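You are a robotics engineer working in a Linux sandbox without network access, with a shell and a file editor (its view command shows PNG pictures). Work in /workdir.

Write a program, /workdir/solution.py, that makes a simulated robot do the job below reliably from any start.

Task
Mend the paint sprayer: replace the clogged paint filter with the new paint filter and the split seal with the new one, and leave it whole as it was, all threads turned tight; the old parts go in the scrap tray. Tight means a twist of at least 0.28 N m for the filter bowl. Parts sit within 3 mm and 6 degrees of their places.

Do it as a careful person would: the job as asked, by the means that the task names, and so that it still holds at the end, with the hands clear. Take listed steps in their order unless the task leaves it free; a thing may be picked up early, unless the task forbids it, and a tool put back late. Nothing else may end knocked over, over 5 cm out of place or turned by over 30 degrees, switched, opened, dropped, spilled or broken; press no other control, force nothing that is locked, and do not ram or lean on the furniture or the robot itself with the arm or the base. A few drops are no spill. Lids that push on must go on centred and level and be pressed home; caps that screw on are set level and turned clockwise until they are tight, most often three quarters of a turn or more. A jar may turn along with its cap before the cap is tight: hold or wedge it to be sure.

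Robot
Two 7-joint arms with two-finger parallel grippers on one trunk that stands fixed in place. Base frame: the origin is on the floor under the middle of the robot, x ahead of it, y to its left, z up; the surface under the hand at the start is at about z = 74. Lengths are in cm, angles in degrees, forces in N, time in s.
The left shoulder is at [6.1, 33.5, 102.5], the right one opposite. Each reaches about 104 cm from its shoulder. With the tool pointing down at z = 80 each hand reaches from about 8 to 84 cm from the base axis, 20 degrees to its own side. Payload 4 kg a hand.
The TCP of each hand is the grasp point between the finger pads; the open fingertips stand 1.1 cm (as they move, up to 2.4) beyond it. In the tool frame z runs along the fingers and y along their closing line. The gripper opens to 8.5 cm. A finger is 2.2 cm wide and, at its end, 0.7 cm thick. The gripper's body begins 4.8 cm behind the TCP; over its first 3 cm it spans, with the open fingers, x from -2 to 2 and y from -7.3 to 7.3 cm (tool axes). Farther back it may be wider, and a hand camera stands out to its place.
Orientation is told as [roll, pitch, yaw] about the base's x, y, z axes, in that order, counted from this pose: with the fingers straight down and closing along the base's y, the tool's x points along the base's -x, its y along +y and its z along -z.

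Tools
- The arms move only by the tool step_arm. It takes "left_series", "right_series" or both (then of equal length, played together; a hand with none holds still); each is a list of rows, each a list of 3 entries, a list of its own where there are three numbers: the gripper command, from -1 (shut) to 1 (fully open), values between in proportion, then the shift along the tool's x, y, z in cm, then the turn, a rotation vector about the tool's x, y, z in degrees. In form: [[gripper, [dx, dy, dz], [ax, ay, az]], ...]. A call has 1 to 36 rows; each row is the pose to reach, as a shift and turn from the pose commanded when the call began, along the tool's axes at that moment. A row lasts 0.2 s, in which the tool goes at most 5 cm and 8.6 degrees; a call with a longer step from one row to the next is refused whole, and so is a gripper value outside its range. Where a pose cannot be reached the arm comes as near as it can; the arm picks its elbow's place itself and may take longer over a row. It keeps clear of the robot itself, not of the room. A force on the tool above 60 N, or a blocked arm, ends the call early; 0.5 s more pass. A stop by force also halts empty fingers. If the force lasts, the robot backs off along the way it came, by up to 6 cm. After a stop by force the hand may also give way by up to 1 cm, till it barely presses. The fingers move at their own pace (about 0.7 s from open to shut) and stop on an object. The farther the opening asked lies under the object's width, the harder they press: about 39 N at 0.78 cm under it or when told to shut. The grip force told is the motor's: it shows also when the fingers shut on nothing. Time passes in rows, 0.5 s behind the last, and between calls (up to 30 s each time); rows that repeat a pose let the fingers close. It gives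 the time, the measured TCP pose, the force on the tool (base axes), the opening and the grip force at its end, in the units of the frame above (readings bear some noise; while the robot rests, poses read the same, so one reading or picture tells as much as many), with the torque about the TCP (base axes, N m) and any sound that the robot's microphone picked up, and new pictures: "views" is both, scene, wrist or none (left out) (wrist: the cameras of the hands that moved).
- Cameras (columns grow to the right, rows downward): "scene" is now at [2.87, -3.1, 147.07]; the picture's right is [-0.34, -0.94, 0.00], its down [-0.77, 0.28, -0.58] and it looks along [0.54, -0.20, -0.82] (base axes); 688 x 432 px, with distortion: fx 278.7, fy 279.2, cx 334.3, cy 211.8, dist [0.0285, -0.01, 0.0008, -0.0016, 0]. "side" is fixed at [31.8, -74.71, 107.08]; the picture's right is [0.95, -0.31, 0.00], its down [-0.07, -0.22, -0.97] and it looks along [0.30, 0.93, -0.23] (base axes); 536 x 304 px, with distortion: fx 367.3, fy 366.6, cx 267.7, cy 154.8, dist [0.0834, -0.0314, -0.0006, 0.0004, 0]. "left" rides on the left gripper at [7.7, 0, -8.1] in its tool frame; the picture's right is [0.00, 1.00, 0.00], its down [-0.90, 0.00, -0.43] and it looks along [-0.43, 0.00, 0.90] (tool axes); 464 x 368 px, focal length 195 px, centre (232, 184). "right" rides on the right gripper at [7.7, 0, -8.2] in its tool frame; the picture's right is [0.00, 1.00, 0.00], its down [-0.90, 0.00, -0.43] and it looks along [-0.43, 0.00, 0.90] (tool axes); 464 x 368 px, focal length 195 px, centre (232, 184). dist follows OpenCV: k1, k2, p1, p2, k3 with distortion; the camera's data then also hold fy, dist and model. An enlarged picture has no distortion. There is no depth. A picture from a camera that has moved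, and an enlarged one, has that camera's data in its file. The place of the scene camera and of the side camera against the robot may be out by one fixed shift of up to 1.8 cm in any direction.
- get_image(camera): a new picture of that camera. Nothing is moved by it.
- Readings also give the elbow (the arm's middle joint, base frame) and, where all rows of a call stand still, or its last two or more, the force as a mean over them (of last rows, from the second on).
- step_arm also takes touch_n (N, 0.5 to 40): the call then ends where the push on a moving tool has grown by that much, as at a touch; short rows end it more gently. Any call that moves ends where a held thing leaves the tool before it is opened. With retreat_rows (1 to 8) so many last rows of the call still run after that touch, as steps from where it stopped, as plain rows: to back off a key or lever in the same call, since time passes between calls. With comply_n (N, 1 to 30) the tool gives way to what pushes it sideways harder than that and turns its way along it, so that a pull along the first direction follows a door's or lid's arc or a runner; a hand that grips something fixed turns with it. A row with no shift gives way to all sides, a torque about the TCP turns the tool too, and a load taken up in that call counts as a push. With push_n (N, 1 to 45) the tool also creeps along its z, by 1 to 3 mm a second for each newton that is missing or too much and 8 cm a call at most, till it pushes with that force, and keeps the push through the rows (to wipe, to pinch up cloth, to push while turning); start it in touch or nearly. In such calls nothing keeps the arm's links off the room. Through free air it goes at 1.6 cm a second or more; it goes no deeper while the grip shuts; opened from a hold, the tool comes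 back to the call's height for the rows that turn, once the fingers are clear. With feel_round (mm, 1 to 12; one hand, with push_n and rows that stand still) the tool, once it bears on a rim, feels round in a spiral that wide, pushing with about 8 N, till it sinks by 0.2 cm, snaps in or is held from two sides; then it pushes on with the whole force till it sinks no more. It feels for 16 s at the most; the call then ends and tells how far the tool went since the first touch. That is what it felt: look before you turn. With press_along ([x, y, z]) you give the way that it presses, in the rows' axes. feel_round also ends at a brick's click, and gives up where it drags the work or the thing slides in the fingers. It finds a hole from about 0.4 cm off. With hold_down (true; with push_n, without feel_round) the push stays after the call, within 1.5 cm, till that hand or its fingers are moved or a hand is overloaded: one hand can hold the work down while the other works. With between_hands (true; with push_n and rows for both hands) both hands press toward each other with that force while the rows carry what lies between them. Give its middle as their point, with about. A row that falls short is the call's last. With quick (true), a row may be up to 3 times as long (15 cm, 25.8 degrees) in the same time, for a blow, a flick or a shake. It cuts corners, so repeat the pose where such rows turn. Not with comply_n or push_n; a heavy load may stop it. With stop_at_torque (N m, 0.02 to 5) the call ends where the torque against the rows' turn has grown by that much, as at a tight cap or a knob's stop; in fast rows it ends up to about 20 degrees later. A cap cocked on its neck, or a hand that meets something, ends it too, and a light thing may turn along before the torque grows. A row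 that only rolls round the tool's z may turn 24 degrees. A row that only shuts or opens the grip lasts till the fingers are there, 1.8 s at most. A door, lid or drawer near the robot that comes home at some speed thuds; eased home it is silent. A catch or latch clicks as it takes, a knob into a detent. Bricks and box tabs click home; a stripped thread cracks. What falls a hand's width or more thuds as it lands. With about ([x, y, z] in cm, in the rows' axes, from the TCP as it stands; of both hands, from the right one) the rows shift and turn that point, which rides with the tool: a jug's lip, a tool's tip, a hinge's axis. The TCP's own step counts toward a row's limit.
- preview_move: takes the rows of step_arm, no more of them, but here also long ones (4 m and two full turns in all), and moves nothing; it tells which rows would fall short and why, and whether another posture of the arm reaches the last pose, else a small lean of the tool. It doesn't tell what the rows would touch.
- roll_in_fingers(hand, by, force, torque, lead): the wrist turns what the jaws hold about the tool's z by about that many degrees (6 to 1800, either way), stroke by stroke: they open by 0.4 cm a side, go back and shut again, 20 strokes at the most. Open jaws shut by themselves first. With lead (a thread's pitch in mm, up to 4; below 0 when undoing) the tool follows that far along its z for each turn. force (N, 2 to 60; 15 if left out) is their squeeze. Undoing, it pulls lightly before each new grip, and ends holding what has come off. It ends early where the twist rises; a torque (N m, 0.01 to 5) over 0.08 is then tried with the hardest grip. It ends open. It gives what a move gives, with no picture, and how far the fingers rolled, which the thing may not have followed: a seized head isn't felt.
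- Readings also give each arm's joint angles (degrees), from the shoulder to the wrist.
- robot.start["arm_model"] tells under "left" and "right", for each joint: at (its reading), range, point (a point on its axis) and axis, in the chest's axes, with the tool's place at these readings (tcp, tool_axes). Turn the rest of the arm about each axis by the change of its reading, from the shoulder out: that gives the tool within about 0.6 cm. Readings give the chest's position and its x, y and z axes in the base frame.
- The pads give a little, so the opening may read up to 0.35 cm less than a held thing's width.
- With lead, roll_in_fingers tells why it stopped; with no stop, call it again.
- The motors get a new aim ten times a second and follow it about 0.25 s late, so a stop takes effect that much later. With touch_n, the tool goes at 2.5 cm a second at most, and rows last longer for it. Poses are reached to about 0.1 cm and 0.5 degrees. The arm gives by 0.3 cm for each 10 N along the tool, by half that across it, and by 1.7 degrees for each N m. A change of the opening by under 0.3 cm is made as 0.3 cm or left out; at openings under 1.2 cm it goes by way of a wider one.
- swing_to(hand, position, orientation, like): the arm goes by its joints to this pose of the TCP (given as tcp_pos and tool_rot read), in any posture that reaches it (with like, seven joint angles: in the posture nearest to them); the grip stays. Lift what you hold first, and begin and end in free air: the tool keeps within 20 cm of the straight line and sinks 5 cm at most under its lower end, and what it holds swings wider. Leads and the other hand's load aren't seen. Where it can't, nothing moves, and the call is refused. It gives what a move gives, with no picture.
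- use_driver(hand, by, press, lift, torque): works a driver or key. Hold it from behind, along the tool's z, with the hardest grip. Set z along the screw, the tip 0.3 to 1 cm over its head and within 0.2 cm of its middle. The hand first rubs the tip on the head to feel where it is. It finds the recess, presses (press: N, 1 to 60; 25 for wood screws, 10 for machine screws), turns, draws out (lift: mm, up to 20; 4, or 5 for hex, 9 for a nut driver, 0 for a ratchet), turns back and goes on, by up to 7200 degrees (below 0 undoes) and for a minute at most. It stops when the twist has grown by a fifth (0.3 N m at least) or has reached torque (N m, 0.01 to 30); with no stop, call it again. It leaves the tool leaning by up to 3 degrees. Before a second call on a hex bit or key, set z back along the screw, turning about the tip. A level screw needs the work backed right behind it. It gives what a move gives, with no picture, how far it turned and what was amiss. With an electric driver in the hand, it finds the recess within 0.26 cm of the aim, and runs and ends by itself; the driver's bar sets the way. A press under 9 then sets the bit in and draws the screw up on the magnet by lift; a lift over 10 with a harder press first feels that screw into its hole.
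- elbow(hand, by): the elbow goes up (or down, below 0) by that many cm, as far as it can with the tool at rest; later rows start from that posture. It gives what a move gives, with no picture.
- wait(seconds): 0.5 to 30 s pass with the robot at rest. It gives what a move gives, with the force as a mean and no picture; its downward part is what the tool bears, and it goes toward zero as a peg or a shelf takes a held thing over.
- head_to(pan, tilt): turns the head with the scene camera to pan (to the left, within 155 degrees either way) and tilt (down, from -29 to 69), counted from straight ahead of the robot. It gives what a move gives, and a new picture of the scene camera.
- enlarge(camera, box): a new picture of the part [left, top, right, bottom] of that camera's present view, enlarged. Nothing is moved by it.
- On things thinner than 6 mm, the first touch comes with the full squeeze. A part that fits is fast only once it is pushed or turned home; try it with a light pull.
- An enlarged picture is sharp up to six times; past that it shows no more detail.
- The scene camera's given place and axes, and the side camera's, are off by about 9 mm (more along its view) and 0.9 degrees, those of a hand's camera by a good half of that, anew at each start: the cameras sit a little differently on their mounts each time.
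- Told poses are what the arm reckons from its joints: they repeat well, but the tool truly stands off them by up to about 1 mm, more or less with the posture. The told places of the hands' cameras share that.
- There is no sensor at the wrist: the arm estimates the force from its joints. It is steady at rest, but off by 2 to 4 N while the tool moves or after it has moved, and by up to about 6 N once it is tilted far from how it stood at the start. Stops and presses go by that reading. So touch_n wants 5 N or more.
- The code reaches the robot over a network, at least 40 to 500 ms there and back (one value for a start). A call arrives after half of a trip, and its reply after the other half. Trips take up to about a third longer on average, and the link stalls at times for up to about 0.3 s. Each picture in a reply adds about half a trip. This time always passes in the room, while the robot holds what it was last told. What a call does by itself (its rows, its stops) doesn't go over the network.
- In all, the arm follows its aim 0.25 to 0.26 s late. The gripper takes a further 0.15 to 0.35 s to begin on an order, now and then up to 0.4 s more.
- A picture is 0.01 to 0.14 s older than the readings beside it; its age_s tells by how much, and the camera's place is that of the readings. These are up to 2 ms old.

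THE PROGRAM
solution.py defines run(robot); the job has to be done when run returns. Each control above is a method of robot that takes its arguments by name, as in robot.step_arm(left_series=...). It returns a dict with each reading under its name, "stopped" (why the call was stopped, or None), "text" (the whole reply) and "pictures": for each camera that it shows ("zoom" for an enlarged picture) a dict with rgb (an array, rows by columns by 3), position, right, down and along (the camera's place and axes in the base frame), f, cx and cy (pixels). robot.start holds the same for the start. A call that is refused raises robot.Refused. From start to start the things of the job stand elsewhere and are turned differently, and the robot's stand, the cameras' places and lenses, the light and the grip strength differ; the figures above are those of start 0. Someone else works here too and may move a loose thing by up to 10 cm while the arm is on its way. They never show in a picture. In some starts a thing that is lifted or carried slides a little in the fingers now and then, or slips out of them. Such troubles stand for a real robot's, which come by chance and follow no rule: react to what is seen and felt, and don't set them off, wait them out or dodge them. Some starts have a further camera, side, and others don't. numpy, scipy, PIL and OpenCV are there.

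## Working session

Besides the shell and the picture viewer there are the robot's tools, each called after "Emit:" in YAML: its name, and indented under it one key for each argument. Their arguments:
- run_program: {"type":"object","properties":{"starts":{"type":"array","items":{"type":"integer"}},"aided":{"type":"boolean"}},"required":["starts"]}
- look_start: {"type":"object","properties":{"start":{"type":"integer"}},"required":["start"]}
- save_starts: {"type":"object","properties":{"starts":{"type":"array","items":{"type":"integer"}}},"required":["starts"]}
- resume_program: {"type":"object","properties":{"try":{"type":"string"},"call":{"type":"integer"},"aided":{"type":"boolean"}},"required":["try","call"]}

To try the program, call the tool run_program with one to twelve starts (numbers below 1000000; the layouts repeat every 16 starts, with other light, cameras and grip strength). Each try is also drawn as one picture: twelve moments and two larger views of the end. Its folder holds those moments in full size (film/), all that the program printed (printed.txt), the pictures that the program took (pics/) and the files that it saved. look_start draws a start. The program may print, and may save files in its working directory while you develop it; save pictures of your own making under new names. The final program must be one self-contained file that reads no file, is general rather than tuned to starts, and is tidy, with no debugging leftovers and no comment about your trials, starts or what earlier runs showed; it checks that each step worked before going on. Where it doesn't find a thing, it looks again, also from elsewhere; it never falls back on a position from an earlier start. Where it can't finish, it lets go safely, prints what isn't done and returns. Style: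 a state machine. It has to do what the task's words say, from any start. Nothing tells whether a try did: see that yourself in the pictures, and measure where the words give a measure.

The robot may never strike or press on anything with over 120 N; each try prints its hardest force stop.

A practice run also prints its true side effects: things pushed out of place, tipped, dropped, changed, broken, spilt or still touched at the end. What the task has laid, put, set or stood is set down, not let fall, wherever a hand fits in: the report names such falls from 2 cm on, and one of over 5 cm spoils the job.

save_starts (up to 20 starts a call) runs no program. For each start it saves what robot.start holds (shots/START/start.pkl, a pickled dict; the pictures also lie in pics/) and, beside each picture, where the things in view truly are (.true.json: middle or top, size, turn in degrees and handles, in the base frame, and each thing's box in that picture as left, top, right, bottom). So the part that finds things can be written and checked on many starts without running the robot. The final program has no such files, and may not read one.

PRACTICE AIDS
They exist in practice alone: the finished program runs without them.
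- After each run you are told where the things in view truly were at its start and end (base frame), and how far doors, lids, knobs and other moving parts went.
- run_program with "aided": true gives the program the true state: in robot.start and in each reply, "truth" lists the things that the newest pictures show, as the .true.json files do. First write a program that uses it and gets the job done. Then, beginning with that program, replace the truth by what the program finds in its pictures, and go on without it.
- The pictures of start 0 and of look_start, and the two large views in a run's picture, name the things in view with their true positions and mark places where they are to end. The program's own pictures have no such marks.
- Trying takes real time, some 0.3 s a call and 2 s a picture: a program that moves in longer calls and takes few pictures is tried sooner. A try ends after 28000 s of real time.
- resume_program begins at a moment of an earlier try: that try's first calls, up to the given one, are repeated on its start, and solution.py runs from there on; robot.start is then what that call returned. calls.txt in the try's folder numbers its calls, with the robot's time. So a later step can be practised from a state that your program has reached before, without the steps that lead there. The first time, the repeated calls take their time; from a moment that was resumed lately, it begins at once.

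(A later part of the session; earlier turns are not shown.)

```bash
cd /workdir; cat src/60_work.py
```

```text
# ---------------------------------------------------------------- looking round

class Looker:
    """Brings the cameras to where they are needed, and finds things with them."""

    def __init__(self, robot):
        self.robot = robot
        self.bench = Bench()
        self.planner = Planner(self.bench)
        self.arms = [Arm(robot, "right"), Arm(robot, "left")]
        self.bench.claim([arm.pose.p for arm in self.arms])
        self.early_views = []

    def park(self, arm):
        if np.linalg.norm(arm.pose.p - arm.rest.p) > 1.5:
            arm.go(self.planner.route(arm, arm.rest))
        arm.unwind()

    def travel(self, arm, goal):
        for other in self.arms:
            if other is not arm:
                self.park(other)
        arm.go(self.planner.route(arm, goal))
        arm.check_hold()

    def views(self, point, radius, count=3, whole=False, slope=0.0):
        """Pictures of the space round a point, each from another side."""
        arms = [arm for arm in self.arms if arm.load is not None] or self.arms
        eyes = self.planner.eyes_over(point, radius, (0, 0.3, 0.55))
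        marks = rim(point, UP, 0.4 * radius, 6)[0]
        solids = [solid for solid in self.bench.solids() if solid.top() > point[2] + 1 and solid.distance(point) > 0]
        costs = [4 * np.mean(~in_sight(eye, marks, solids, 1.5))
                 + 2 * abs(flat_distance(eye, point) / (eye - point)[2] - slope) for eye in eyes]
        options = [(cost, arm, pose, k) for arm in arms
                   for cost, pose, k in self.planner.viewpoints(arm, point, radius, eyes)]
        for _ in range(count if options else 0):
            _, arm, pose, k = min(options, key=lambda o: o[0] + costs[o[3]] + self.planner.effort(o[1], o[2]))
            costs = [cost + 0.15 * max(35 - angle_between(eye - point, eyes[k] - point), 0)
                     for cost, eye in zip(costs, eyes)]
            self.travel(arm, pose)
            view = arm.look(None if whole else ball(point, radius))
            view.aim, view.span = point, radius + (7.0 if whole else 0.0)
            yield view

    def overviews(self):
        """Pictures that together cover the bench."""
        for x, y in ((6, -6), (-8, -4), (14, -14), (-4, 16), (14, 4), (-4, -22), (8, 28)):
            yield from self.views(self.bench.sprayer.to_world([x, y, 2.0]), 15.0, 1, whole=True)

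    def see(self, view, guesses, loose=True):
        """The part at the guess that the picture bears out best, or None."""
        fits = []
        for guess in guesses:
            if guess.name == "old seal" and self.bench.at_home(guess):
                foot, share = measure_neck(view, self.bench.sprayer.p, True)
                seal = self.bench.home(guess.name, foot)
                fits.append((seal, min(share + 0.2, 2 * cracks_of(view, seal))))
            else:
                part, share = measure_part(view, guess, loose)
                if part.name == "old seal" and self.bench.on_neck(part):
                    share = min(share, 2 * cracks_of(view, part))
                fits.append((part, share))
        part, share = max(fits, key=lambda fit: fit[1], default=(None, 0))
        if part is not None: log('see',part.name,part.centre,part.axis,round(share,2),len(fits),'truth',_tr(part.name))
        return part if share > (0.55 if loose else 0.4) else None

    def guesses(self, view, name):
        """Where in a picture a part may be: on the neck, on the peg, or where something like it has turned up."""
        bench = self.bench
        fixed = [bench.home(name)]
        if name == "bowl":
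            fixed.append(fixed[0].placed(fixed[0].centre + UP * (THREAD_LENGTH + 0.4)))
            fixed += spot_standing_bowl(view, bench.gearbox_top(), 5.0)
        if name == "new seal":
            fixed.append(seal_at(name, bench.block.p + UP * (PEG_SHOULDER + SEAL_THICKNESS / 2)))
        fixed = [guess for guess in fixed if flat_distance(guess.centre, view.aim) < view.span]
        spotted = [guess for guess in spot_part(view, name, view.aim, view.span)
                   if min(solid.distance(guess.centre + UP * 0.9) for solid in bench.solids()) > 0]
        if name == "bowl":
            return [guess for guess in fixed + spotted if shading_of(view, guess) > 0.4]
        if name != "new filter":
            spotted = [guess for guess in spotted if bench.in_tray(guess.centre)
                       or all(measure_part(early, guess, True)[1] < 0.55 for early in self.early_views)]
        return fixed + spotted

    def locate(self, name):
        """Looks for a missing part, where it may be and then all over the bench; tells whether it was found."""
        bench = self.bench
        places = [at_height(place, BENCH_Z + 2) for place in bench.missing[name]]
        near = [self.views(place, 11.0, 2) for k, place in enumerate(places)
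                if all(flat_distance(place, other) > 6 for other in places[:k])]
        if name == "bowl":
            near.append(self.views(bench.gearbox_top() + UP * BOWL_LENGTH / 2, 9.0, 1))
        for view in itertools.chain(*near, self.overviews()):
            guess = self.see(view, self.guesses(view, name))
            for close in () if guess is None else self.close_views(guess, 2):
                part = self.see(close, [guess] + self.guesses(close, name))
                if part is not None and (name != "bowl" or shading_of(close, part) > 0.5):
                    bench.record(part, close.pose.p)
                    if bench.askew(bench.parts[name]):
                        bench.record(fit_part(list(self.close_views(part, 3)), part, outline_for(part),
                                              [0.6, 0.6, 0.6, 10.0, 10.0], (0.4, 0.2, 0.1, 0.05))[0])
                    return True
        return False

    def close_views(self, part, count):
        return self.views(part.centre, part.length / 2 + 3.0, count, slope=0.45)

    def locate_tray(self, guess):
        """Measures the tray, near a guess or wherever it stands, and finds the old parts that should lie in it."""
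        bench = self.bench
        scrap = [name for name in OLD_PARTS if name in bench.parts and bench.in_tray(bench.parts[name].centre)]
        for guess in itertools.chain([guess], map(spot_tray, self.overviews())):
            for view in () if guess is None else self.views(guess.p + UP * 2, 11.0, 2):
                tray = find_tray(view)
                if tray is not None:
                    bench.tray = tray
                    bench.claim(Box("tray", tray, *TRAY_BOX).surface(20.0))
                    for name in scrap:
                        part = self.see(view, [spot for spot in spot_part(view, name, tray.p, TRAY_HALF)
                                               if bench.in_tray(spot.centre)])
                        if part is None:
                            bench.doubt(name, tray.p)
                        else:
                            bench.record(part, view.pose.p)
                    return
        raise Setback("the scrap tray does not show")

    def free_places(self, name, all_round):
        """(cost, place) for clear spots for a part, away from the front edge and from where the work goes on.

        Unless all_round, the search ends with the first picture that shows good ones."""
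        bench, solids = self.bench, self.bench.solids(["bench"])
        shun = [bench.sprayer.p, bench.tray.p] + [part.centre for part in bench.without(name).parts.values()]
        found = []
        for x, y in ((-2, 14), (6, -14), (-4, 4), (8, 22)):
            centre = bench.sprayer.to_world([x, y, 0.0])
            for view in self.views(centre, 15.0, 1, whole=True):
                places, room = plain_room(view, centre, 26.0, solids)
                places, room = places[::3, ::3].reshape(-1, 3), room[::3, ::3].ravel()
                for solid in solids:
                    room = np.minimum(room, np.min([solid.distance(places + UP * h) for h in (0.5, 5.0)], axis=0))
                near = np.min([np.linalg.norm((places - point)[:, :2], axis=1) for point in shun], axis=0)
                behind = places[:, 0] - bench.front
                cost = (3.0 * np.maximum(6.0 - room, 0) + 0.9 * np.maximum(17.0 - near, 0)
                        + 0.36 * np.linalg.norm(places - bench.sprayer.p, axis=1)
                        + 0.45 * np.maximum(bench.outside(places), 0) + 1.3 * np.maximum(20.0 - behind, 0))
                usable = (room > 3.8) & (behind > 0) & (bench.outside(places) < 12.0)
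                found += zip(cost[usable], places[usable])
            if not all_round and sum(cost < 21.0 for cost, _ in found) > 3:
                break
        chosen = []
        for cost, place in sorted(found, key=lambda entry: entry[0]):
            if len(chosen) < 40 and all(flat_distance(place, other) > 3.0 for _, other in chosen):
                chosen.append((cost, place))
        if not chosen:
            raise Setback("no clear spot shows on the bench")
        log('places',[(round(float(c),1),p[:2].round().tolist()) for c,p in chosen])
        return chosen


def first_found(finder, views):
    """What the finder makes of the first view in which it finds anything, or None."""
    return next((found for found in map(finder, views) if found is not None), None)


# ---------------------------------------------------------------- handwork

class Worker(Looker):
    """Taking, fitting and setting down, with whichever arm suits."""

    def __init__(self, robot):
        super().__init__(robot)
        self.handled = None         # the part that a hand is on its way to, or busy with

    def reach_for(self, name, targets, rises=(HOVER, HOVER), grips=None):
        """Brings an open hand round a part, in a grip that suits one of the targets.

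        Gives the arm, and the part in its frame."""
        self.handled, bench = name, self.bench
        task = self.arms, bench.parts[name], grips or GRIPS[name], targets, rises
        plan, room = self.planner.best_grip(*task), 2.4 if name == "bowl" and not grips else FINGER_ROOM
        if plan is None and grips:
            plan, room = Planner(bench, cramped=True).best_grip(*task), TIGHT_ROOM
        if plan is None:
            self.handled = next((other for other in bench.movable() if other != name
                                 and Planner(bench.without(other)).best_grip(*task)), name)
            raise (Setback if grips and self.handled == name else Awkward)(f"no hand fits round the {name}")
        arm, load, pose, part = plan
        arm.set_opening(width_of(load) + room)
        self.travel(arm, pose.shifted(way_out(pose) * HOVER))
        view = arm.look(np.concatenate([ball(part.end(end), part.radius + 1.2) for end in (1, -1)]))
        seen = self.see(view, [part], loose=False)
        if seen is None or flat_distance(seen.centre, part.centre) > 0.8:
            raise Setback(f"the {name} is not where it was")
        seen = seen.placed(at_height(seen.centre, part.centre[2]), part.axis if part.axis[2] > 0.5 else seen.axis)
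        bench.parts[name] = seen
        pose = aligned(pose, load, seen)
        arm.settle(pose.shifted(way_out(pose) * HOVER), 0.05)
        if arm.feel(-way_out(pose) * HOVER, 9.0, 0.5):
            bench.snags.append(pose)
            raise Setback(f"the hand met something on its way to the {name}")
        arm.settle(pose, 0.05)
        return arm, load

    def take(self, name, targets, rise=HOVER, grips=None):
        """Picks a part up; gives the arm. rise is how high it will have to hover at the target."""
        arm, load = self.reach_for(name, targets, (HOVER, rise), grips)
        if fingertip(2 * load.radius) - load.centre[2] < SEAL_THICKNESS / 2 and "seal" in name:
            arm.set_opening(2 * load.radius + 0.7)
            arm.feel(-UP * 0.8, 5.0, 0.1)
            load = load_for(load, 0, SEAL_THICKNESS / 2)
        arm.set_opening(width_of(load) - SQUEEZE)
        arm.load = load
        arm.check_hold()
        self.lift(arm, HOVER)
        return arm

    def lift(self, arm, rise):
        if arm.feel(UP * 1.5, 15.0, 0.3):
            arm.check_hold()
            raise Setback(f"the {arm.load.name} does not come free")
        self.bench.parts.pop(arm.load.name, None)
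        arm.shift(UP * (rise - 1.5), 1.5)
        arm.check_hold()

    def has_swung(self, arm):
        """Lifts the bowl till it could hang free, and sees whether it has swung in the fingers."""
        before = arm.load
        arm.go(subdivided(self.planner.climb(arm, arm.pose, body_of(arm.opening, before), BENCH_Z + HOVER)))
        arm.check_hold()
        arm.load = measure_swing(arm.look(past_load=False), before)
        log('swing',round(angle_between(arm.load.axis, before.axis)),arm.load.carried(arm.pose).centre,arm.load.carried(arm.pose).axis,'truth',_tr('bowl'))
        return angle_between(arm.load.axis, before.axis) > 10

    def hover_over(self, arm, targets, rise=HOVER):
        """Carries the load to above the best of the targets; gives the pose that has it there."""
        _, pose, _ = self.planner.best_pose(arm, arm.load, targets, rise)
        if pose is None:
            raise Setback(f"the hand cannot bring the {arm.load.name} to its place")
        self.travel(arm, pose.shifted(UP * rise))
        return pose

    def lower(self, arm, pose, beyond):
        """Goes straight down to the pose, gently, till a touch; gives how far above the pose that was."""
        gap = arm.pose.p[2] - pose.p[2]
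        if gap < 1.6 or not arm.feel(-UP * (gap - 1.3), 7.0, 0.45):
            arm.settle(pose.shifted(UP * 1.3))
            if not arm.feel(-UP * (1.3 + beyond), 6.0, 0.12):
                raise Setback(f"nothing bears the {arm.load.name}")
        arm.check_hold()
        return arm.pose.p[2] - pose.p[2]

    def release(self, arm):
        load, arm.load = arm.load, None
        self.bench.record(load.carried(arm.pose))
        arm.set_opening(width_of(load) + FINGER_ROOM)
        arm.shift(way_out(arm.pose) * HOVER, 1.0)

    def confirm(self, arm, name):
        """Looks at a part that the hand has just left."""
        part = self.bench.parts[name]
        view = arm.look(np.concatenate([ball(part.end(end), part.radius + 1.4) for end in (1, -1)]))
        seen = self.see(view, [part])
        if seen is None:
            self.bench.doubt(name)
        else:
            self.bench.record(seen, view.pose.p)
        self.handled = None

    def rest_places(self, part, any_way=False):
        """(cost, target) for a part on clear spots of the bench, from where it can be taken up again.

        With any_way, it may be anywhere round the sprayer, and may lie."""
        height = SEAL_RELEASE if "seal" in part.name else part.length / 2
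        standing = [(cost, part.placed(place + UP * height)) for cost, place in self.free_places(part.name, any_way)]
        targets = sorted(self.planner.handy(self.arms, standing, GRIPS[part.name]), key=lambda entry: entry[0])
        if any_way and "seal" not in part.name:
            height, grips = (BOWL_LYING, TIPPING_GRIPS) if part.name == "bowl" else (part.radius, GRIPS[part.name])
            lying = [(2 * cost, part.placed(at_height(target.centre, BENCH_Z + height), turn(UP * heading)[:, 0]))
                     for cost, target in targets[:10] for heading in range(0, 360, 30)]
            targets += self.planner.handy(self.arms, lying, grips)
        return targets

    def put_aside(self, arm, targets):
        """Sets the load down at one of the targets on the bench."""
        name = arm.load.name
        for _ in range(3):
            pose = self.hover_over(arm, targets)
            taken = arm.load.carried(pose)
            if self.measure_load(arm) is not None:
                pose = aligned(pose, arm.load, taken)
                arm.settle(pose.shifted(UP * HOVER), 0.1)
            if self.lower(arm, pose, 2.5) < 1.0 or name != "bowl":
                self.release(arm)
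                self.confirm(arm, name)
                return
            targets = [(cost, target) for cost, target in targets if flat_distance(target.centre, taken.centre) > 2.0]
            arm.shift(UP * HOVER, 1.0)
        raise Setback(f"the {name} met something before it was down")

    def fit(self, arm, rise, tolerance):
        """Lowers the load on to the neck till it is at its depth."""
        name = arm.load.name
        short = UP * (THREAD_LENGTH if name == "bowl" else 0.0)

        def target_at(foot):
            return self.bench.home(name, foot + short)

        pose = self.hover_over(arm, [(0, target_at(self.bench.sprayer.p))], rise)
        for along, across in FIT_NUDGES:
            self.stand_aside(arm, pose.shifted(UP * rise))
            foot = self.sight(arm)
            way = unit(at_height(arm.pose.R[:, 0], 0))
            pose = aligned(pose, arm.load, target_at(foot + tolerance * (along * way + across * np.cross(UP, way))))
            arm.settle(pose.shifted(UP * rise), 0.05)
            gap = self.lower(arm, pose, 0.9)
            log('fit gap',name,round(gap,2),'foot',foot,'nudge',along,across)
            if 0.3 < gap < 1.6:
                arm.feel_round(4)
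                arm.check_hold()
                gap = arm.pose.p[2] - pose.p[2]
                log('after feel_round',round(gap,2),arm.pose.p-pose.p,arm.force)
            if gap < 0.35:
                return
            self.lift(arm, max(rise - gap, 1.6))
        raise Setback(f"the {name} does not go home")

    def stand_aside(self, arm, hover):
        """Steps back from above the neck till the load no longer hides it from the camera."""
        away = unit(at_height(self.bench.sprayer.p - arm.eye(hover), 0))
        marks = rim(self.bench.neck(NECK_TOP), UP, 1.5, 12)[0]
        body = body_of(arm.opening, arm.load)

        def cost(pose):
            hidden = ~in_sight(arm.eye(pose), marks, hand_boxes(pose, arm.opening) + [arm.load.carried(pose)])
            return (10 * hidden.mean() + arm.strain(pose) + 0.3 * self.planner.risk([pose], body)
                    + 0.1 * np.linalg.norm(pose.p - hover.p))

        pose = min((hover.shifted(away * back + UP * up) for back in range(5) for up in (0, 1.5)), key=cost)
        arm.go(straight(arm.pose, pose, 1.5))
        arm.check_hold()

    def measure_load(self, arm, *others):
        """Measures how the load sits in the fingers; gives the picture, which covers the other points too, or None."""
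        load = arm.load.carried(arm.pose)
        view = arm.look(np.concatenate([*(ball(load.end(end), load.radius + 0.7) for end in (1, -1)), *others]),
                        past_load=False)
        load = self.see(view, [arm.load.carried(view.tool)])
        if load is None:
            return None
        arm.load = load.carried(view.tool.inverse())
        view.blockers.append(load)
        return view

    def sight(self, arm):
        """Measures the load in the fingers and, in the same picture, the neck; gives the neck's foot."""
        bench, load = self.bench, arm.load
        view = self.measure_load(arm, ball(bench.neck(NECK_SEAT), 2.8))
        if view is None:
            raise Setback(f"the {load.name} does not show in the fingers")
        if load.name == "bowl":
            view.blockers.append(bench.home("new filter"))
            seal, share = measure_part(view, bench.home("new seal"), False)
            foot = at_height(seal.centre, BENCH_Z)
        else:
            foot, share = measure_neck(view, bench.sprayer.p, load.name == "new filter")
        log('sight',load.name,arm.load.centre,arm.load.axis,'neck',foot,round(share,2))
        return foot if share > 0.45 and flat_distance(foot, bench.sprayer.p) < 0.6 else bench.sprayer.p

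    def free_hand(self, arm):
        """Gets a hand out of whatever it was doing: what it holds is set down, or let go where it is fast."""
        arm.follow([arm.pose])
        if arm.holding() and not arm.feel(UP * 1.5, 15.0, 0.3):
            self.bench.parts.pop(arm.load.name, None)
            try:
                self.put_aside(arm, self.rest_places(arm.load, any_way=True))
            except Setback:
                self.lower_till_borne(arm)
        self.let_go(arm)
        try:
            self.park(arm)
        except Setback:
            arm.follow(self.planner.climb(arm, arm.pose, body_of(arm.opening)))
            arm.shift(UP * max(arm.rest.p[2] - arm.pose.p[2], 0.5))
            arm.swing_to_rest()

    def lower_till_borne(self, arm):
        if arm.holding():
            arm.feel(UP * (BENCH_Z - arm.pose.p[2]), 7.0, 0.45)

    def let_go(self, arm):
        """Opens the fingers, and has what they were holding looked for again."""
        if arm.load is not None:
            self.bench.doubt(arm.load.name, arm.load.carried(arm.pose).centre)
            width, arm.load = width_of(arm.load), None
            arm.set_opening(width + FINGER_ROOM)
```

```bash
cd /workdir; cat src/70_job.py
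```

```text
# ---------------------------------------------------------------- the job

class Job(Worker):
    """The state machine. Each state is a method that checks its own result and names the next state."""

    def __init__(self, robot):
        super().__init__(robot)
        self.gearbox = self.ring = self.rough_tray = None
        self.charted = False
        self.tight = True
        self.tries = collections.Counter()

    def run(self, state="survey"):
        while state != "end":
            self.tries[state] += 1
            if self.tries[state] > MORE_TRIES.get(state, STEP_TRIES):
                state = "give_up"
            log('STATE',state); _snap(self,state)
            try:
                state = getattr(self, state)()
            except (Setback, self.robot.Refused) as setback:
                print(f"{state}: {setback}")
                state = "end" if state == "give_up" else "bring_out" if isinstance(setback, Awkward) else "recover"
        undone = [text for _, text in self.open_steps()]
        print("Not done: " + "; ".join(undone) + "." if undone else "The sprayer is mended.")

    def open_steps(self):
        """(state, what is amiss) for all that is still to do, in order."""
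        if not self.charted:
            return [("survey", "the sprayer and its parts were not found")]
        bench = self.bench

        def scrapped(name):
            return name in bench.parts and bench.in_tray(bench.parts[name].centre)

        def fitted(name):
            return name in bench.parts and bench.at_home(bench.parts[name])

        steps = [(scrapped("old filter"), "scrap_filter", "the clogged filter is not in the tray"),
                 (scrapped("old seal"), "scrap_seal", "the split seal is not in the tray"),
                 (fitted("new seal"), "fit_seal", "the new seal is not fitted"),
                 (fitted("new filter"), "fit_filter", "the new filter is not fitted"),
                 ("bowl" in bench.parts and bench.on_neck(bench.parts["bowl"]), "put_on_bowl", "the bowl is not on"),
                 (self.tight, "tighten_bowl", "the bowl is not tight")]
        return [(state, text) for done, state, text in steps if not done]

    # -- choosing the next step

    def decide(self):
        bench = self.bench
        if not self.charted:
            return "survey"
        if bench.missing:
            return "find_part"
        if self.handled is not None:
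            return "look_over"
        if any(name not in bench.parts for name in ("bowl", "new seal", "new filter")):
            return "give_up"
        if bench.parts["bowl"].axis[2] < 0.99 and not bench.on_neck(bench.parts["bowl"]):
            self.handled = "bowl"
            return "bring_out"
        hopeless = [state for name, state in zip(OLD_PARTS, ("scrap_filter", "scrap_seal")) if name not in bench.parts
                    or self.tries[state] >= STEP_TRIES and not bench.on_neck(bench.parts[name])]
        steps = [state for state, _ in self.open_steps() if state not in hopeless]
        if bench.on_neck(bench.parts["bowl"]) and ("fit_seal" in steps or "fit_filter" in steps):
            return "take_off_bowl"
        return steps[0] if steps else "inspect"

    def recover(self):
        """Frees the hands, and has the part that was being handled looked for again."""
        for arm in sorted(self.arms, key=lambda arm: arm.load is None):
            self.free_hand(arm)
        if self.handled is not None:
            self.bench.doubt(self.handled)
        return "decide"

    def look_over(self):
        """After a setback, has what a falling part may have struck looked for again."""
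        bench = self.bench
        covered = "bowl" in bench.parts and bench.on_neck(bench.parts["bowl"])
        for name, part in list(bench.parts.items()):
            safe = "seal" in name or bench.in_tray(part.centre) or covered and bench.on_neck(part)
            if name != self.handled and not safe:
                bench.doubt(name)
        self.handled = None
        self.locate_tray(bench.tray)
        return "decide"

    def bring_out(self):
        """Moves a part that has fallen, or is in the way, to a clear spot."""
        part = self.bench.parts[self.handled]
        if self.bench.on_neck(part):
            return "scrap_filter" if part.name == "old filter" else "recover"
        targets = self.rest_places(part, any_way=True)
        arm = self.take(part.name, targets, grips=SPARE_GRIPS[part.name.split()[-1]])
        if may_swing(arm.load) and self.has_swung(arm):
            axis = UP * np.sign(arm.load.carried(arm.pose).axis[2])
            targets = [(cost, target.placed(target.centre, axis)) for cost, target in targets if target.axis[2] > 0.5]
        self.put_aside(arm, targets)
        return "decide"

    def find_part(self):
        name = next(iter(self.bench.missing))
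        if not self.locate(name):
            print(f"The {name} does not show anywhere.")
            del self.bench.missing[name]
        return "decide"

    def give_up(self):
        """Lets go of what is held on whatever lies under it, and takes the hands away."""
        for arm in self.arms:
            self.lower_till_borne(arm)
            self.let_go(arm)
        for arm in self.arms:
            self.free_hand(arm)
        return "end"

    # -- getting to know the bench

    def survey(self):
        """Finds the sprayer and the new seal roughly, with the head's camera."""
        for arm in self.arms:
            self.park(arm)
        for pan, tilt in (self.robot.start["head pan, tilt"], (0, 52), (25, 50), (-25, 50), (50, 50), (-50, 50)):
            scene = View(self.robot.head_to(pan=pan, tilt=tilt)["pictures"]["scene"])
            for gearbox, _ in spot_gearboxes(scene)[:3]:
                level = at_height(gearbox, BENCH_Z + PEG_SHOULDER + SEAL_THICKNESS / 2)
                close = View(enlarged(self.robot, "scene", scene, rim(level, UP, 33.0, 8)[0]))
                for ring in spot_rings(close, "new seal", level, 33.0):
                    if np.hypot(*ring.centre[:2]) < FARTHEST:
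                        self.gearbox, self.ring, self.rough_tray = gearbox, ring.centre, spot_tray(scene)
                        self.bench.clear_ground()
                        self.bench.claim(np.concatenate([ball(gearbox, 5.0), ball(ring.centre, 3.0)]))
                        return "calibrate"
        raise Setback("the sprayer and the new seal do not show")

    def calibrate(self):
        """Measures how each hand's camera sits on its mount, from views of the new seal."""
        for arm in self.arms[::-1]:
            views, marks, centre, worst = [], [], self.ring, np.inf
            for pose in self.planner.calibration_poses(arm, centre):
                self.travel(arm, pose)
                view = arm.look(ball(centre, 5.0 if views else 8.0))
                for guess in spot_rings(view, "new seal", centre, 3.0 if views else 6.0)[:1]:
                    seal, share = fit_part([view], guess, ring_edge, [1] * 5, (0.3, 0.15, 0.07, 0.04))
                    if share > 0.5:
                        views.append(view)
                        marks.append(view.project(seal.centre))
                        arm.mount, centre, worst = solve_mount(views, marks, self.ring)
            if len(views) < 4 or worst > 0.2:
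                arm.mount = np.zeros(6)
                raise Setback(f"the views of the {arm.side} camera do not agree")
            arm.mount, centre = refine_mount(views, arm.mount, centre)
            log('mount',arm.side,arm.mount,centre,len(views),round(worst,3))
            self.ring = at_height(centre, self.ring[2])
        return "chart"

    def chart(self):
        """Measures where everything stands."""
        bench = self.bench
        block = first_found(lambda view: find_block(view, self.ring), self.views(self.ring, 11.0))
        between = at_height(self.gearbox + 6.0 * unit(self.ring - self.gearbox), BENCH_Z + 12.0)
        sprayer = first_found(find_sprayer, self.views(between, 13.0, 4))
        if sprayer is None or block is None:
            raise Setback("the sprayer or the seal's block does not show")
        bench.sprayer, bench.block = sprayer, block
        bench.parts = {name: bench.home(name) for name in ("bowl", *OLD_PARTS)}
        bench.parts["new seal"] = seal_at("new seal", self.ring)
        bench.clear_ground()
        bench.claim(np.concatenate([solid.surface(20.0) for solid in bench.solids(["bench"])]))
        self.locate_tray(self.rough_tray)
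        bench.front = bench.ground[:, 0].min()
        self.early_views = list(itertools.islice(self.overviews(), 4))
        spot = first_found(lambda view: self.see(view, spot_new_filter(view)), self.early_views)
        bench.doubt("new filter")
        if spot is not None:
            bench.doubt("new filter", spot.centre)
            bench.claim(ball(spot.centre, 2.0))
        self.charted = True
        return "decide"

    # -- the steps

    def take_off_bowl(self):
        bench = self.bench
        targets = self.rest_places(bench.parts["bowl"])
        raised = bench.parts["bowl"].centre[2] - bench.home("bowl").centre[2]
        arm, load = self.reach_for("bowl", targets, (BOWL_RISE, HOVER))
        self.tight = False
        self.unscrew(arm, max(raised - 0.2, 0) / THREAD_LENGTH * THREAD_DEGREES)
        arm.load = load
        self.lift(arm, BOWL_RISE - 1.0)
        self.put_aside(arm, targets)
        return "decide"

    def unscrew(self, arm, undone):
        """Undoes the bowl, already undone by so many degrees, till it follows a light pull."""
        may_be_free = undone > THREAD_DEGREES / 2
        for _ in range(8):
            if may_be_free:
                arm.set_opening(2 * CAP_RADIUS - SQUEEZE)
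                pose = arm.pose
                if not arm.feel(UP * 1.2, 12.0, 0.15):
                    return
                log('still fast',arm.pose.p-pose.p,arm.force)
                arm.go([pose])
            rolled, stop = arm.roll_part(-max(THREAD_DEGREES + 40 - undone, 120))
            undone += rolled
            may_be_free = undone > THREAD_DEGREES or bool(stop)
        arm.set_opening(FULL_OPENING)
        raise Setback("the bowl does not come off its thread")

    def scrap_filter(self):
        return self.scrap("old filter")

    def scrap_seal(self):
        return self.scrap("old seal")

    def scrap(self, name):
        arm = self.take(name, self.tray_places(name))
        pose = self.hover_over(arm, self.tray_places(name))
        tray, share = fit_level_box(arm.look(), "red", self.bench.tray, TRAY_BOX, 0.2, (0.8, 0.4, 0.2))
        log('tray',round(share,2),round(flat_distance(tray.p, self.bench.tray.p),2))
        if share < 0.68 or flat_distance(tray.p, self.bench.tray.p) > 0.8:
            self.locate_tray(self.bench.tray)
            pose = self.hover_over(arm, self.tray_places(name))
        self.lower(arm, pose, 2.5)
        self.release(arm)
        self.handled = None
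        self.locate_tray(self.bench.tray)
        return "decide"

    def tray_places(self, name):
        """(cost, target) for an old part in the tray: the filter lies along a wall if a hand can lay it so."""
        tray, places = self.bench.tray, []
        for side in range(0, 360, 90):
            frame = Pose(tray.p + UP * TRAY_FLOOR, tray.R @ turn(UP * side))
            if name == "old filter":
                places += [(0, filter_at(name, frame.to_world([-1.6, y, FILTER_RADIUS]), frame.R[:, 0]))
                           for y in (-1.3, 1.3)]
                places.append((25, filter_at(name, frame.to_world([2.0, 2.0, FILTER_LENGTH / 2]))))
            else:
                places += [(0, seal_at(name, frame.to_world([3.0, y, SEAL_RELEASE - TRAY_FLOOR]))) for y in (-1, 0, 1)]
        others = [part for part in self.bench.parts.values() if part.name != name]
        gaps = [min(other.distance(target.surface(1.0)).min() for other in others) for _, target in places]
        return [(cost + 2 * max(2.0 - gap, 0), target) for (cost, target), gap in zip(places, gaps) if gap > 0.4]

    def fit_seal(self):
        return self.fit_new("new seal", 0.09)

    def fit_filter(self):
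        return self.fit_new("new filter", 0.16)

    def fit_new(self, name, tolerance):
        bench = self.bench
        arm = self.take(name, [(0, bench.home(name))])
        self.fit(arm, HOVER, tolerance)
        self.release(arm)
        self.confirm(arm, name)
        if name in bench.parts and bench.at_home(bench.parts[name]):
            bench.parts[name] = bench.home(name)
        return "decide"

    def put_on_bowl(self):
        arm = self.take("bowl", [(0, self.bench.home("bowl", self.bench.neck(THREAD_LENGTH)))], BOWL_RISE)
        self.fit(arm, BOWL_RISE, 0.2)
        self.bench.parts["bowl"], arm.load = arm.load.carried(arm.pose), None
        return self.screw_down(arm)

    def tighten_bowl(self):
        arm, _ = self.reach_for("bowl", [(0, self.bench.home("bowl"))])
        return self.screw_down(arm)

    def screw_down(self, arm):
        """Turns the bowl till it bears the torque without turning, and looks whether it has come down to its place."""
        bench, turned, held = self.bench, 0.0, False
        while not held and turned < 2 * THREAD_DEGREES:
            rolled, stop = arm.roll_part(1800, torque=TIGHT_TORQUE if turned < 1.3 * THREAD_DEGREES else LEAST_TORQUE)
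            turned += max(rolled, 100)
            held = "twist" in stop and rolled < 15
        bench.parts["bowl"] = bench.home("bowl")
        arm.set_opening(FULL_OPENING)
        arm.shift(UP * HOVER, 1.0)
        self.confirm(arm, "bowl")
        if "bowl" in bench.parts and not bench.at_home(bench.parts["bowl"]):
            print("The bowl has not come down on its thread.")
            return "take_off_bowl"
        self.tight = held
        return "decide"

    def inspect(self):
        """A last look into the tray; then the hands go to rest."""
        self.locate_tray(self.bench.tray)
        if self.bench.missing:
            return "decide"
        for arm in self.arms:
            self.park(arm)
        return "end"


def run(robot):
    Job(robot).run()
```

```bash
cd /workdir; cat src/20_vision.py
```

```text
# ---------------------------------------------------------------- pictures

class View:
    """A picture and its camera; mount is the camera's measured offset from its told pose."""

    def __init__(self, picture, mount=None):
        self.rgb = picture["rgb"]
        self.blockers = []
        self.told = Pose(picture["position"], Rotation.from_matrix(
            np.column_stack([picture["right"], picture["down"], picture["along"]])).as_matrix())
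        self.focal = np.array([picture["f"], picture.get("fy", picture["f"])], float)
        self.centre = np.array([picture["cx"], picture["cy"]], float) - 0.5
        self.dist = picture.get("dist")
        self.layers = {}
        self.remount(np.zeros(6) if mount is None else mount)

    def remount(self, mount):
        self.pose = Pose(self.told.to_world(mount[:3]), self.told.R @ turn(mount[3:]))

    def project(self, points):
        local = self.pose.to_local(points)
        xy = local[..., :2] / np.maximum(local[..., 2:], 0.5)
        if self.dist is not None:
            k1, k2, p1, p2, k3 = self.dist
            x, y = xy[..., 0], xy[..., 1]
            r2 = np.minimum(x * x + y * y, 3.0)
            gain = 1 + r2 * (k1 + r2 * (k2 + r2 * k3))
            xy = np.stack([x * gain + 2 * p1 * x * y + p2 * (r2 + 2 * x * x),
                           y * gain + 2 * p2 * x * y + p1 * (r2 + 2 * y * y)], -1)
        return xy * self.focal + self.centre

    def ray(self, pixels):
        xy = (np.asarray(pixels, float) - self.centre) / self.focal
        if self.dist is not None:
            xy = cv2.undistortPoints(xy.reshape(-1, 1, 2), np.eye(3),
                                     np.asarray(self.dist, float)).reshape(xy.shape)
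        return unit(np.concatenate([xy, np.ones_like(xy[..., :1])], -1)) @ self.pose.R.T

    def on_level(self, pixels, z):
        ray = self.ray(pixels)
        return self.pose.p + ray * (z - self.pose.p[2]) / np.minimum(ray[..., 2:], -0.02)

    def inside(self, pixels, border=1.0):
        height, width = self.rgb.shape[:2]
        return ((pixels >= border) & (pixels <= np.array([width, height]) - 1 - border)).all(-1)

    def scale_at(self, point):
        """Pixels to a centimetre."""
        return self.focal[0] / max(self.pose.to_local(point)[2], 1.0)

    def sees(self, points):
        return self.inside(self.project(points)) & in_sight(self.pose.p, points, self.blockers)

    def patches(self, hue, cooling=0.0):
        """The patches of a hue; cooling takes that much of a warm cast out of the picture first."""
        low, high, saturation, brightness = HUES[hue]
        rgb = cv2.GaussianBlur(self.rgb * np.float32([1 - cooling, 1, 1 + cooling]), (0, 0), 1.0)
        h, s, v = cv2.split(cv2.cvtColor(rgb, cv2.COLOR_RGB2HSV))
        return blobs(((h - low) % 360 <= high - low) & (s >= saturation) & (v >= brightness))

    def slopes(self, blur):
        """How the blurred colour changes to the right and downward."""
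        if blur not in self.layers:
            smooth = cv2.GaussianBlur(self.layer("colour"), (0, 0), blur)
            self.layers[blur] = [cv2.Sobel(smooth, cv2.CV_32F, dx, 1 - dx) * (blur + 1) / 8 for dx in (1, 0)]
        return self.layers[blur]

    def layer(self, name):
        """How much each pixel has of a hue or a shade, or its logarithmic colour."""
        if name not in self.layers:
            rgb = cv2.GaussianBlur(self.rgb.astype(np.float32), (0, 0), 0.8)
            r, g, b = cv2.split(rgb)
            total = r + g + b + 30
            self.layers[name] = {
                "orange": lambda: (r - b) / total,
                "red": lambda: (r - np.maximum(g, b)) / total,
                "green": lambda: (g - r) / total,
                "blue": lambda: (b - r) / total,
                "pale": lambda: np.log(rgb.min(2) + 20),
                "dark": lambda: -np.log(rgb.max(2) + 20),
                "colour": lambda: np.log(rgb + 20),
            }[name]()
        return self.layers[name]


def sample(image, pixels):
    pixels = np.asarray(pixels, np.float32)
    flat = pixels.reshape(len(pixels), -1, 2)
    values = cv2.remap(image, flat[..., 0], flat[..., 1], cv2.INTER_LINEAR, borderMode=cv2.BORDER_REPLICATE)
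    return values.reshape(pixels.shape[:-1] + image.shape[2:])


def circle_edge(centre, axis, radius, count=72):
    """An edge is (points, tangents, directions out of the thing, which points show)."""
    points, out = rim(centre, axis, radius, count)
    return points, np.cross(axis, out), out, np.ones(count, bool)


def cylinder_edge(eye, centre, axis, radius, length, count=72, side_count=6):
    """The outline of a cylinder as the eye sees it."""
    parts = []
    for end in (1, -1):
        points, tangents, out, _ = circle_edge(centre + end * axis * length / 2, axis, radius, count)
        sight = unit(eye - points)
        face, wall = end * sight @ axis, np.sum(sight * out, 1)
        parts.append((points, tangents, out + end * axis, (face * wall < 0) & (np.abs(wall) > 0.03)))
    return join_edges(parts + [side_edges(eye, centre, axis, radius, length, side_count)])


def side_edges(eye, centre, axis, radius, length, count):
    """The two straight lines of that outline."""
    across = (eye - centre) - axis * np.dot(eye - centre, axis)
    near = min(radius / max(np.linalg.norm(across), 1e-6), 1.0)
    steps, parts = np.linspace(-0.4, 0.4, count)[:, None] * length * axis, []
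    for side in (1, -1):
        out = near * unit(across) + side * np.sqrt(1 - near ** 2) * np.cross(axis, unit(across))
        parts.append((centre + radius * out + steps, np.tile(axis, (count, 1)),
                      np.tile(out, (count, 1)), np.full(count, near < 0.8)))
    return join_edges(parts)


def box_edge(eye, box, rounding=0.1):
    """The outline of a box with rounded edges as the eye sees it."""
    eye, core, parts = box.pose.to_local(eye), box.half - rounding, []
    for k, pair in itertools.product(range(3), itertools.product((1, -1), repeat=2)):
        along, signs = np.eye(3)[k], np.insert(pair, k, 0)
        across = eye * (1 - along) - core * signs
        near = min(rounding / np.linalg.norm(across), 1.0)
        aside = np.cross(along, unit(across))
        out = near * unit(across) + np.sqrt(1 - near ** 2) * aside * np.sign(aside @ signs)
        count = int(3 * core[k])
        points = core * signs + rounding * out + np.linspace(-0.8, 0.8, count)[:, None] * core[k] * along
        parts.append((box.pose.to_world(points), np.tile(box.pose.R[:, k], (count, 1)),
                      np.tile(box.pose.R @ out, (count, 1)), np.full(count, (out * signs).min() > -0.02)))
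    return join_edges(parts)


def join_edges(parts):
    return tuple(np.concatenate(column) for column in zip(*parts))


def edge_in_view(view, edge):
    """Pixels of an edge, their outward normals, and which of them can be seen."""
    points, tangents, out, shown = edge
    pixels = view.project(points)
    along = unit(view.project(points + 0.01 * tangents) - pixels)
    normals = np.column_stack([along[:, 1], -along[:, 0]])
    flip = np.sum(normals * (view.project(points + 0.01 * out) - pixels), 1) < 0
    normals[flip] *= -1
    return pixels, normals, shown & view.inside(pixels, 3)


def nearest_steps(view, layer, pixels, normals, reach):
    """Along each normal, the offset to the best step in the layer, and that step's height.

    In a layer of one hue or shade only steps that fall outward count."""
    reach = int(np.ceil(reach)) + 2
    offsets = np.arange(-reach - 1, reach + 2)
    along = np.column_stack([-normals[:, 1], normals[:, 0]])
    line = pixels[:, None] + offsets[None, :, None] * normals[:, None]
    profile = sum(sample(view.layer(layer), line + k * along[:, None]) for k in (-2, -1, 0, 1, 2)) / 5
    slope = profile[:, :-2] - profile[:, 2:]
    slope = np.linalg.norm(slope, axis=2) / np.sqrt(3) if slope.ndim == 3 else np.maximum(slope, 0)
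    offsets = offsets[1:-1]
    peak = (slope[:, 1:-1] >= slope[:, :-2]) & (slope[:, 1:-1] > slope[:, 2:])
    merit = np.sqrt(slope[:, 1:-1]) * peak * np.exp(-0.7 * (offsets[1:-1] / reach) ** 2)
    rows, best = np.arange(len(pixels)), merit.argmax(1) + 1
    before, top, after = slope[rows, best - 1], slope[rows, best], slope[rows, best + 1]
    fine = 0.5 * (before - after) / np.minimum(before - 2 * top + after, -1e-9)
    return offsets[best] + np.clip(fine, -1, 1), top * (merit.max(1) > 0)


def trace_edge(view, layer, edge, reach_cm):
    """The picture's steps near an edge: (indices, pixels, normals, number of points in sight)."""
    pixels, normals, shown = edge_in_view(view, edge)
    index = np.flatnonzero(shown)
    index = index[view.sees(edge[0][index])]
    if len(index) == 0:
        return index, pixels[index], normals[index], 0
    reach = max(reach_cm * view.scale_at(edge[0].mean(0)), 1.5)
    offset, height = nearest_steps(view, layer, pixels[index], normals[index], reach)
    keep = height > max(LEAST_STEP[layer], 0.2 * np.percentile(height, 75))
    found = pixels[index] + offset[:, None] * normals[index]
    return index[keep], found[keep], normals[index][keep], len(index)


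def fit_edges(views, layer, model, guess, spread, reaches=(0.4, 0.2, 0.1, 0.05)):
    """Moves the numbers of model(numbers, view) -> edge till it lies on the pictures' steps.

    spread is how far each number may stray from its guess. Gives the numbers, and for each
    view the share of the edge that the picture bears out."""
    guess, spread = np.asarray(guess, float), np.asarray(spread, float)
    numbers = guess.copy()

    def misses(x, traces):
        edges = [model(x, view) for view in views]
        return [np.sum((view.project(edge[0][index]) - found) * normals, 1)
                for view, edge, (index, found, normals, _) in zip(views, edges, traces)]

    for reach in reaches:
        traces = [trace_edge(view, layer, model(numbers, view), reach) for view in views]
        slack = [max(0.7, 0.25 * reach * view.scale_at(model(numbers, view)[0].mean(0))) for view in views]
        for _ in range(4):
            miss = misses(numbers, traces)
            weight = np.concatenate([1 / (1 + (m / s) ** 2) / s ** 2 for m, s in zip(miss, slack)]) / 4
            miss = np.concatenate(miss)
            slopes = np.column_stack([(np.concatenate(misses(numbers + step, traces)) - miss) / 1e-4
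                                      for step in 1e-4 * np.eye(len(numbers))])
            numbers = numbers - np.linalg.solve(
                slopes.T @ (slopes * weight[:, None]) + np.diag(spread ** -2),
                slopes.T @ (miss * weight) + (numbers - guess) / spread ** 2)
    shares = [np.sum(np.abs(m) < 2.2 * s) / max(trace[3], 20)
              for m, s, trace in zip(misses(numbers, traces), slack, traces)]
    return numbers, np.array(shares)


def match_edge(view, edge, shifts, blur_cm):
    """How well the picture's steps follow the edge when it is moved by each of the shifts."""
    points, tangents, out, shown = edge
    if not shown.any():
        return np.zeros(len(shifts))
    _, normals, _ = edge_in_view(view, (points + shifts.mean(0), tangents, out, shown))
    points, normals = points[shown], normals[shown]
    blur = max(blur_cm * view.scale_at(points[0] + shifts.mean(0)), 0.5)
    slopes = view.slopes(round(blur, 1))
    scores = []
    for chunk in np.array_split(shifts, len(shifts) // 2000 + 1):
        pixels = view.project(chunk[:, None] + points)
        gx, gy = (sample(slope, pixels) for slope in slopes)
        nx, ny = normals[:, :1], normals[:, 1:]
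        across, along = np.linalg.norm(gx * nx + gy * ny, axis=2), np.linalg.norm(gx * ny - gy * nx, axis=2)
        step = np.maximum(across - along, 0) * view.inside(pixels)
        scores.append(np.mean(step / (step + 0.1), axis=1))
    return np.concatenate(scores)


def level_grid(half, step):
    ticks = np.arange(-half, half + step / 2, step)
    return np.array([(x, y, 0.0) for x in ticks for y in ticks])


def blobs(mask, least=6):
    """The pixels of each patch of the mask, the largest first."""
    count, labels, stats, _ = cv2.connectedComponentsWithStats(mask.astype(np.uint8))
    order = sorted(range(1, count), key=lambda i: -stats[i, cv2.CC_STAT_AREA])[:25]
    return [np.argwhere(labels == i)[:, ::-1].astype(float) for i in order if stats[i, cv2.CC_STAT_AREA] >= least]


def footprint(view, pixels, z):
    """The rectangle that pixels cover on a level: middle, long side, short side, heading of the long side."""
    hull = cv2.convexHull(pixels.astype(np.float32))[:, 0]
    (x, y), (a, b), heading = cv2.minAreaRect(view.on_level(hull, z)[:, :2].astype(np.float32))
    return np.array([x, y, z]), max(a, b), min(a, b), heading + (90 if b > a else 0)
```

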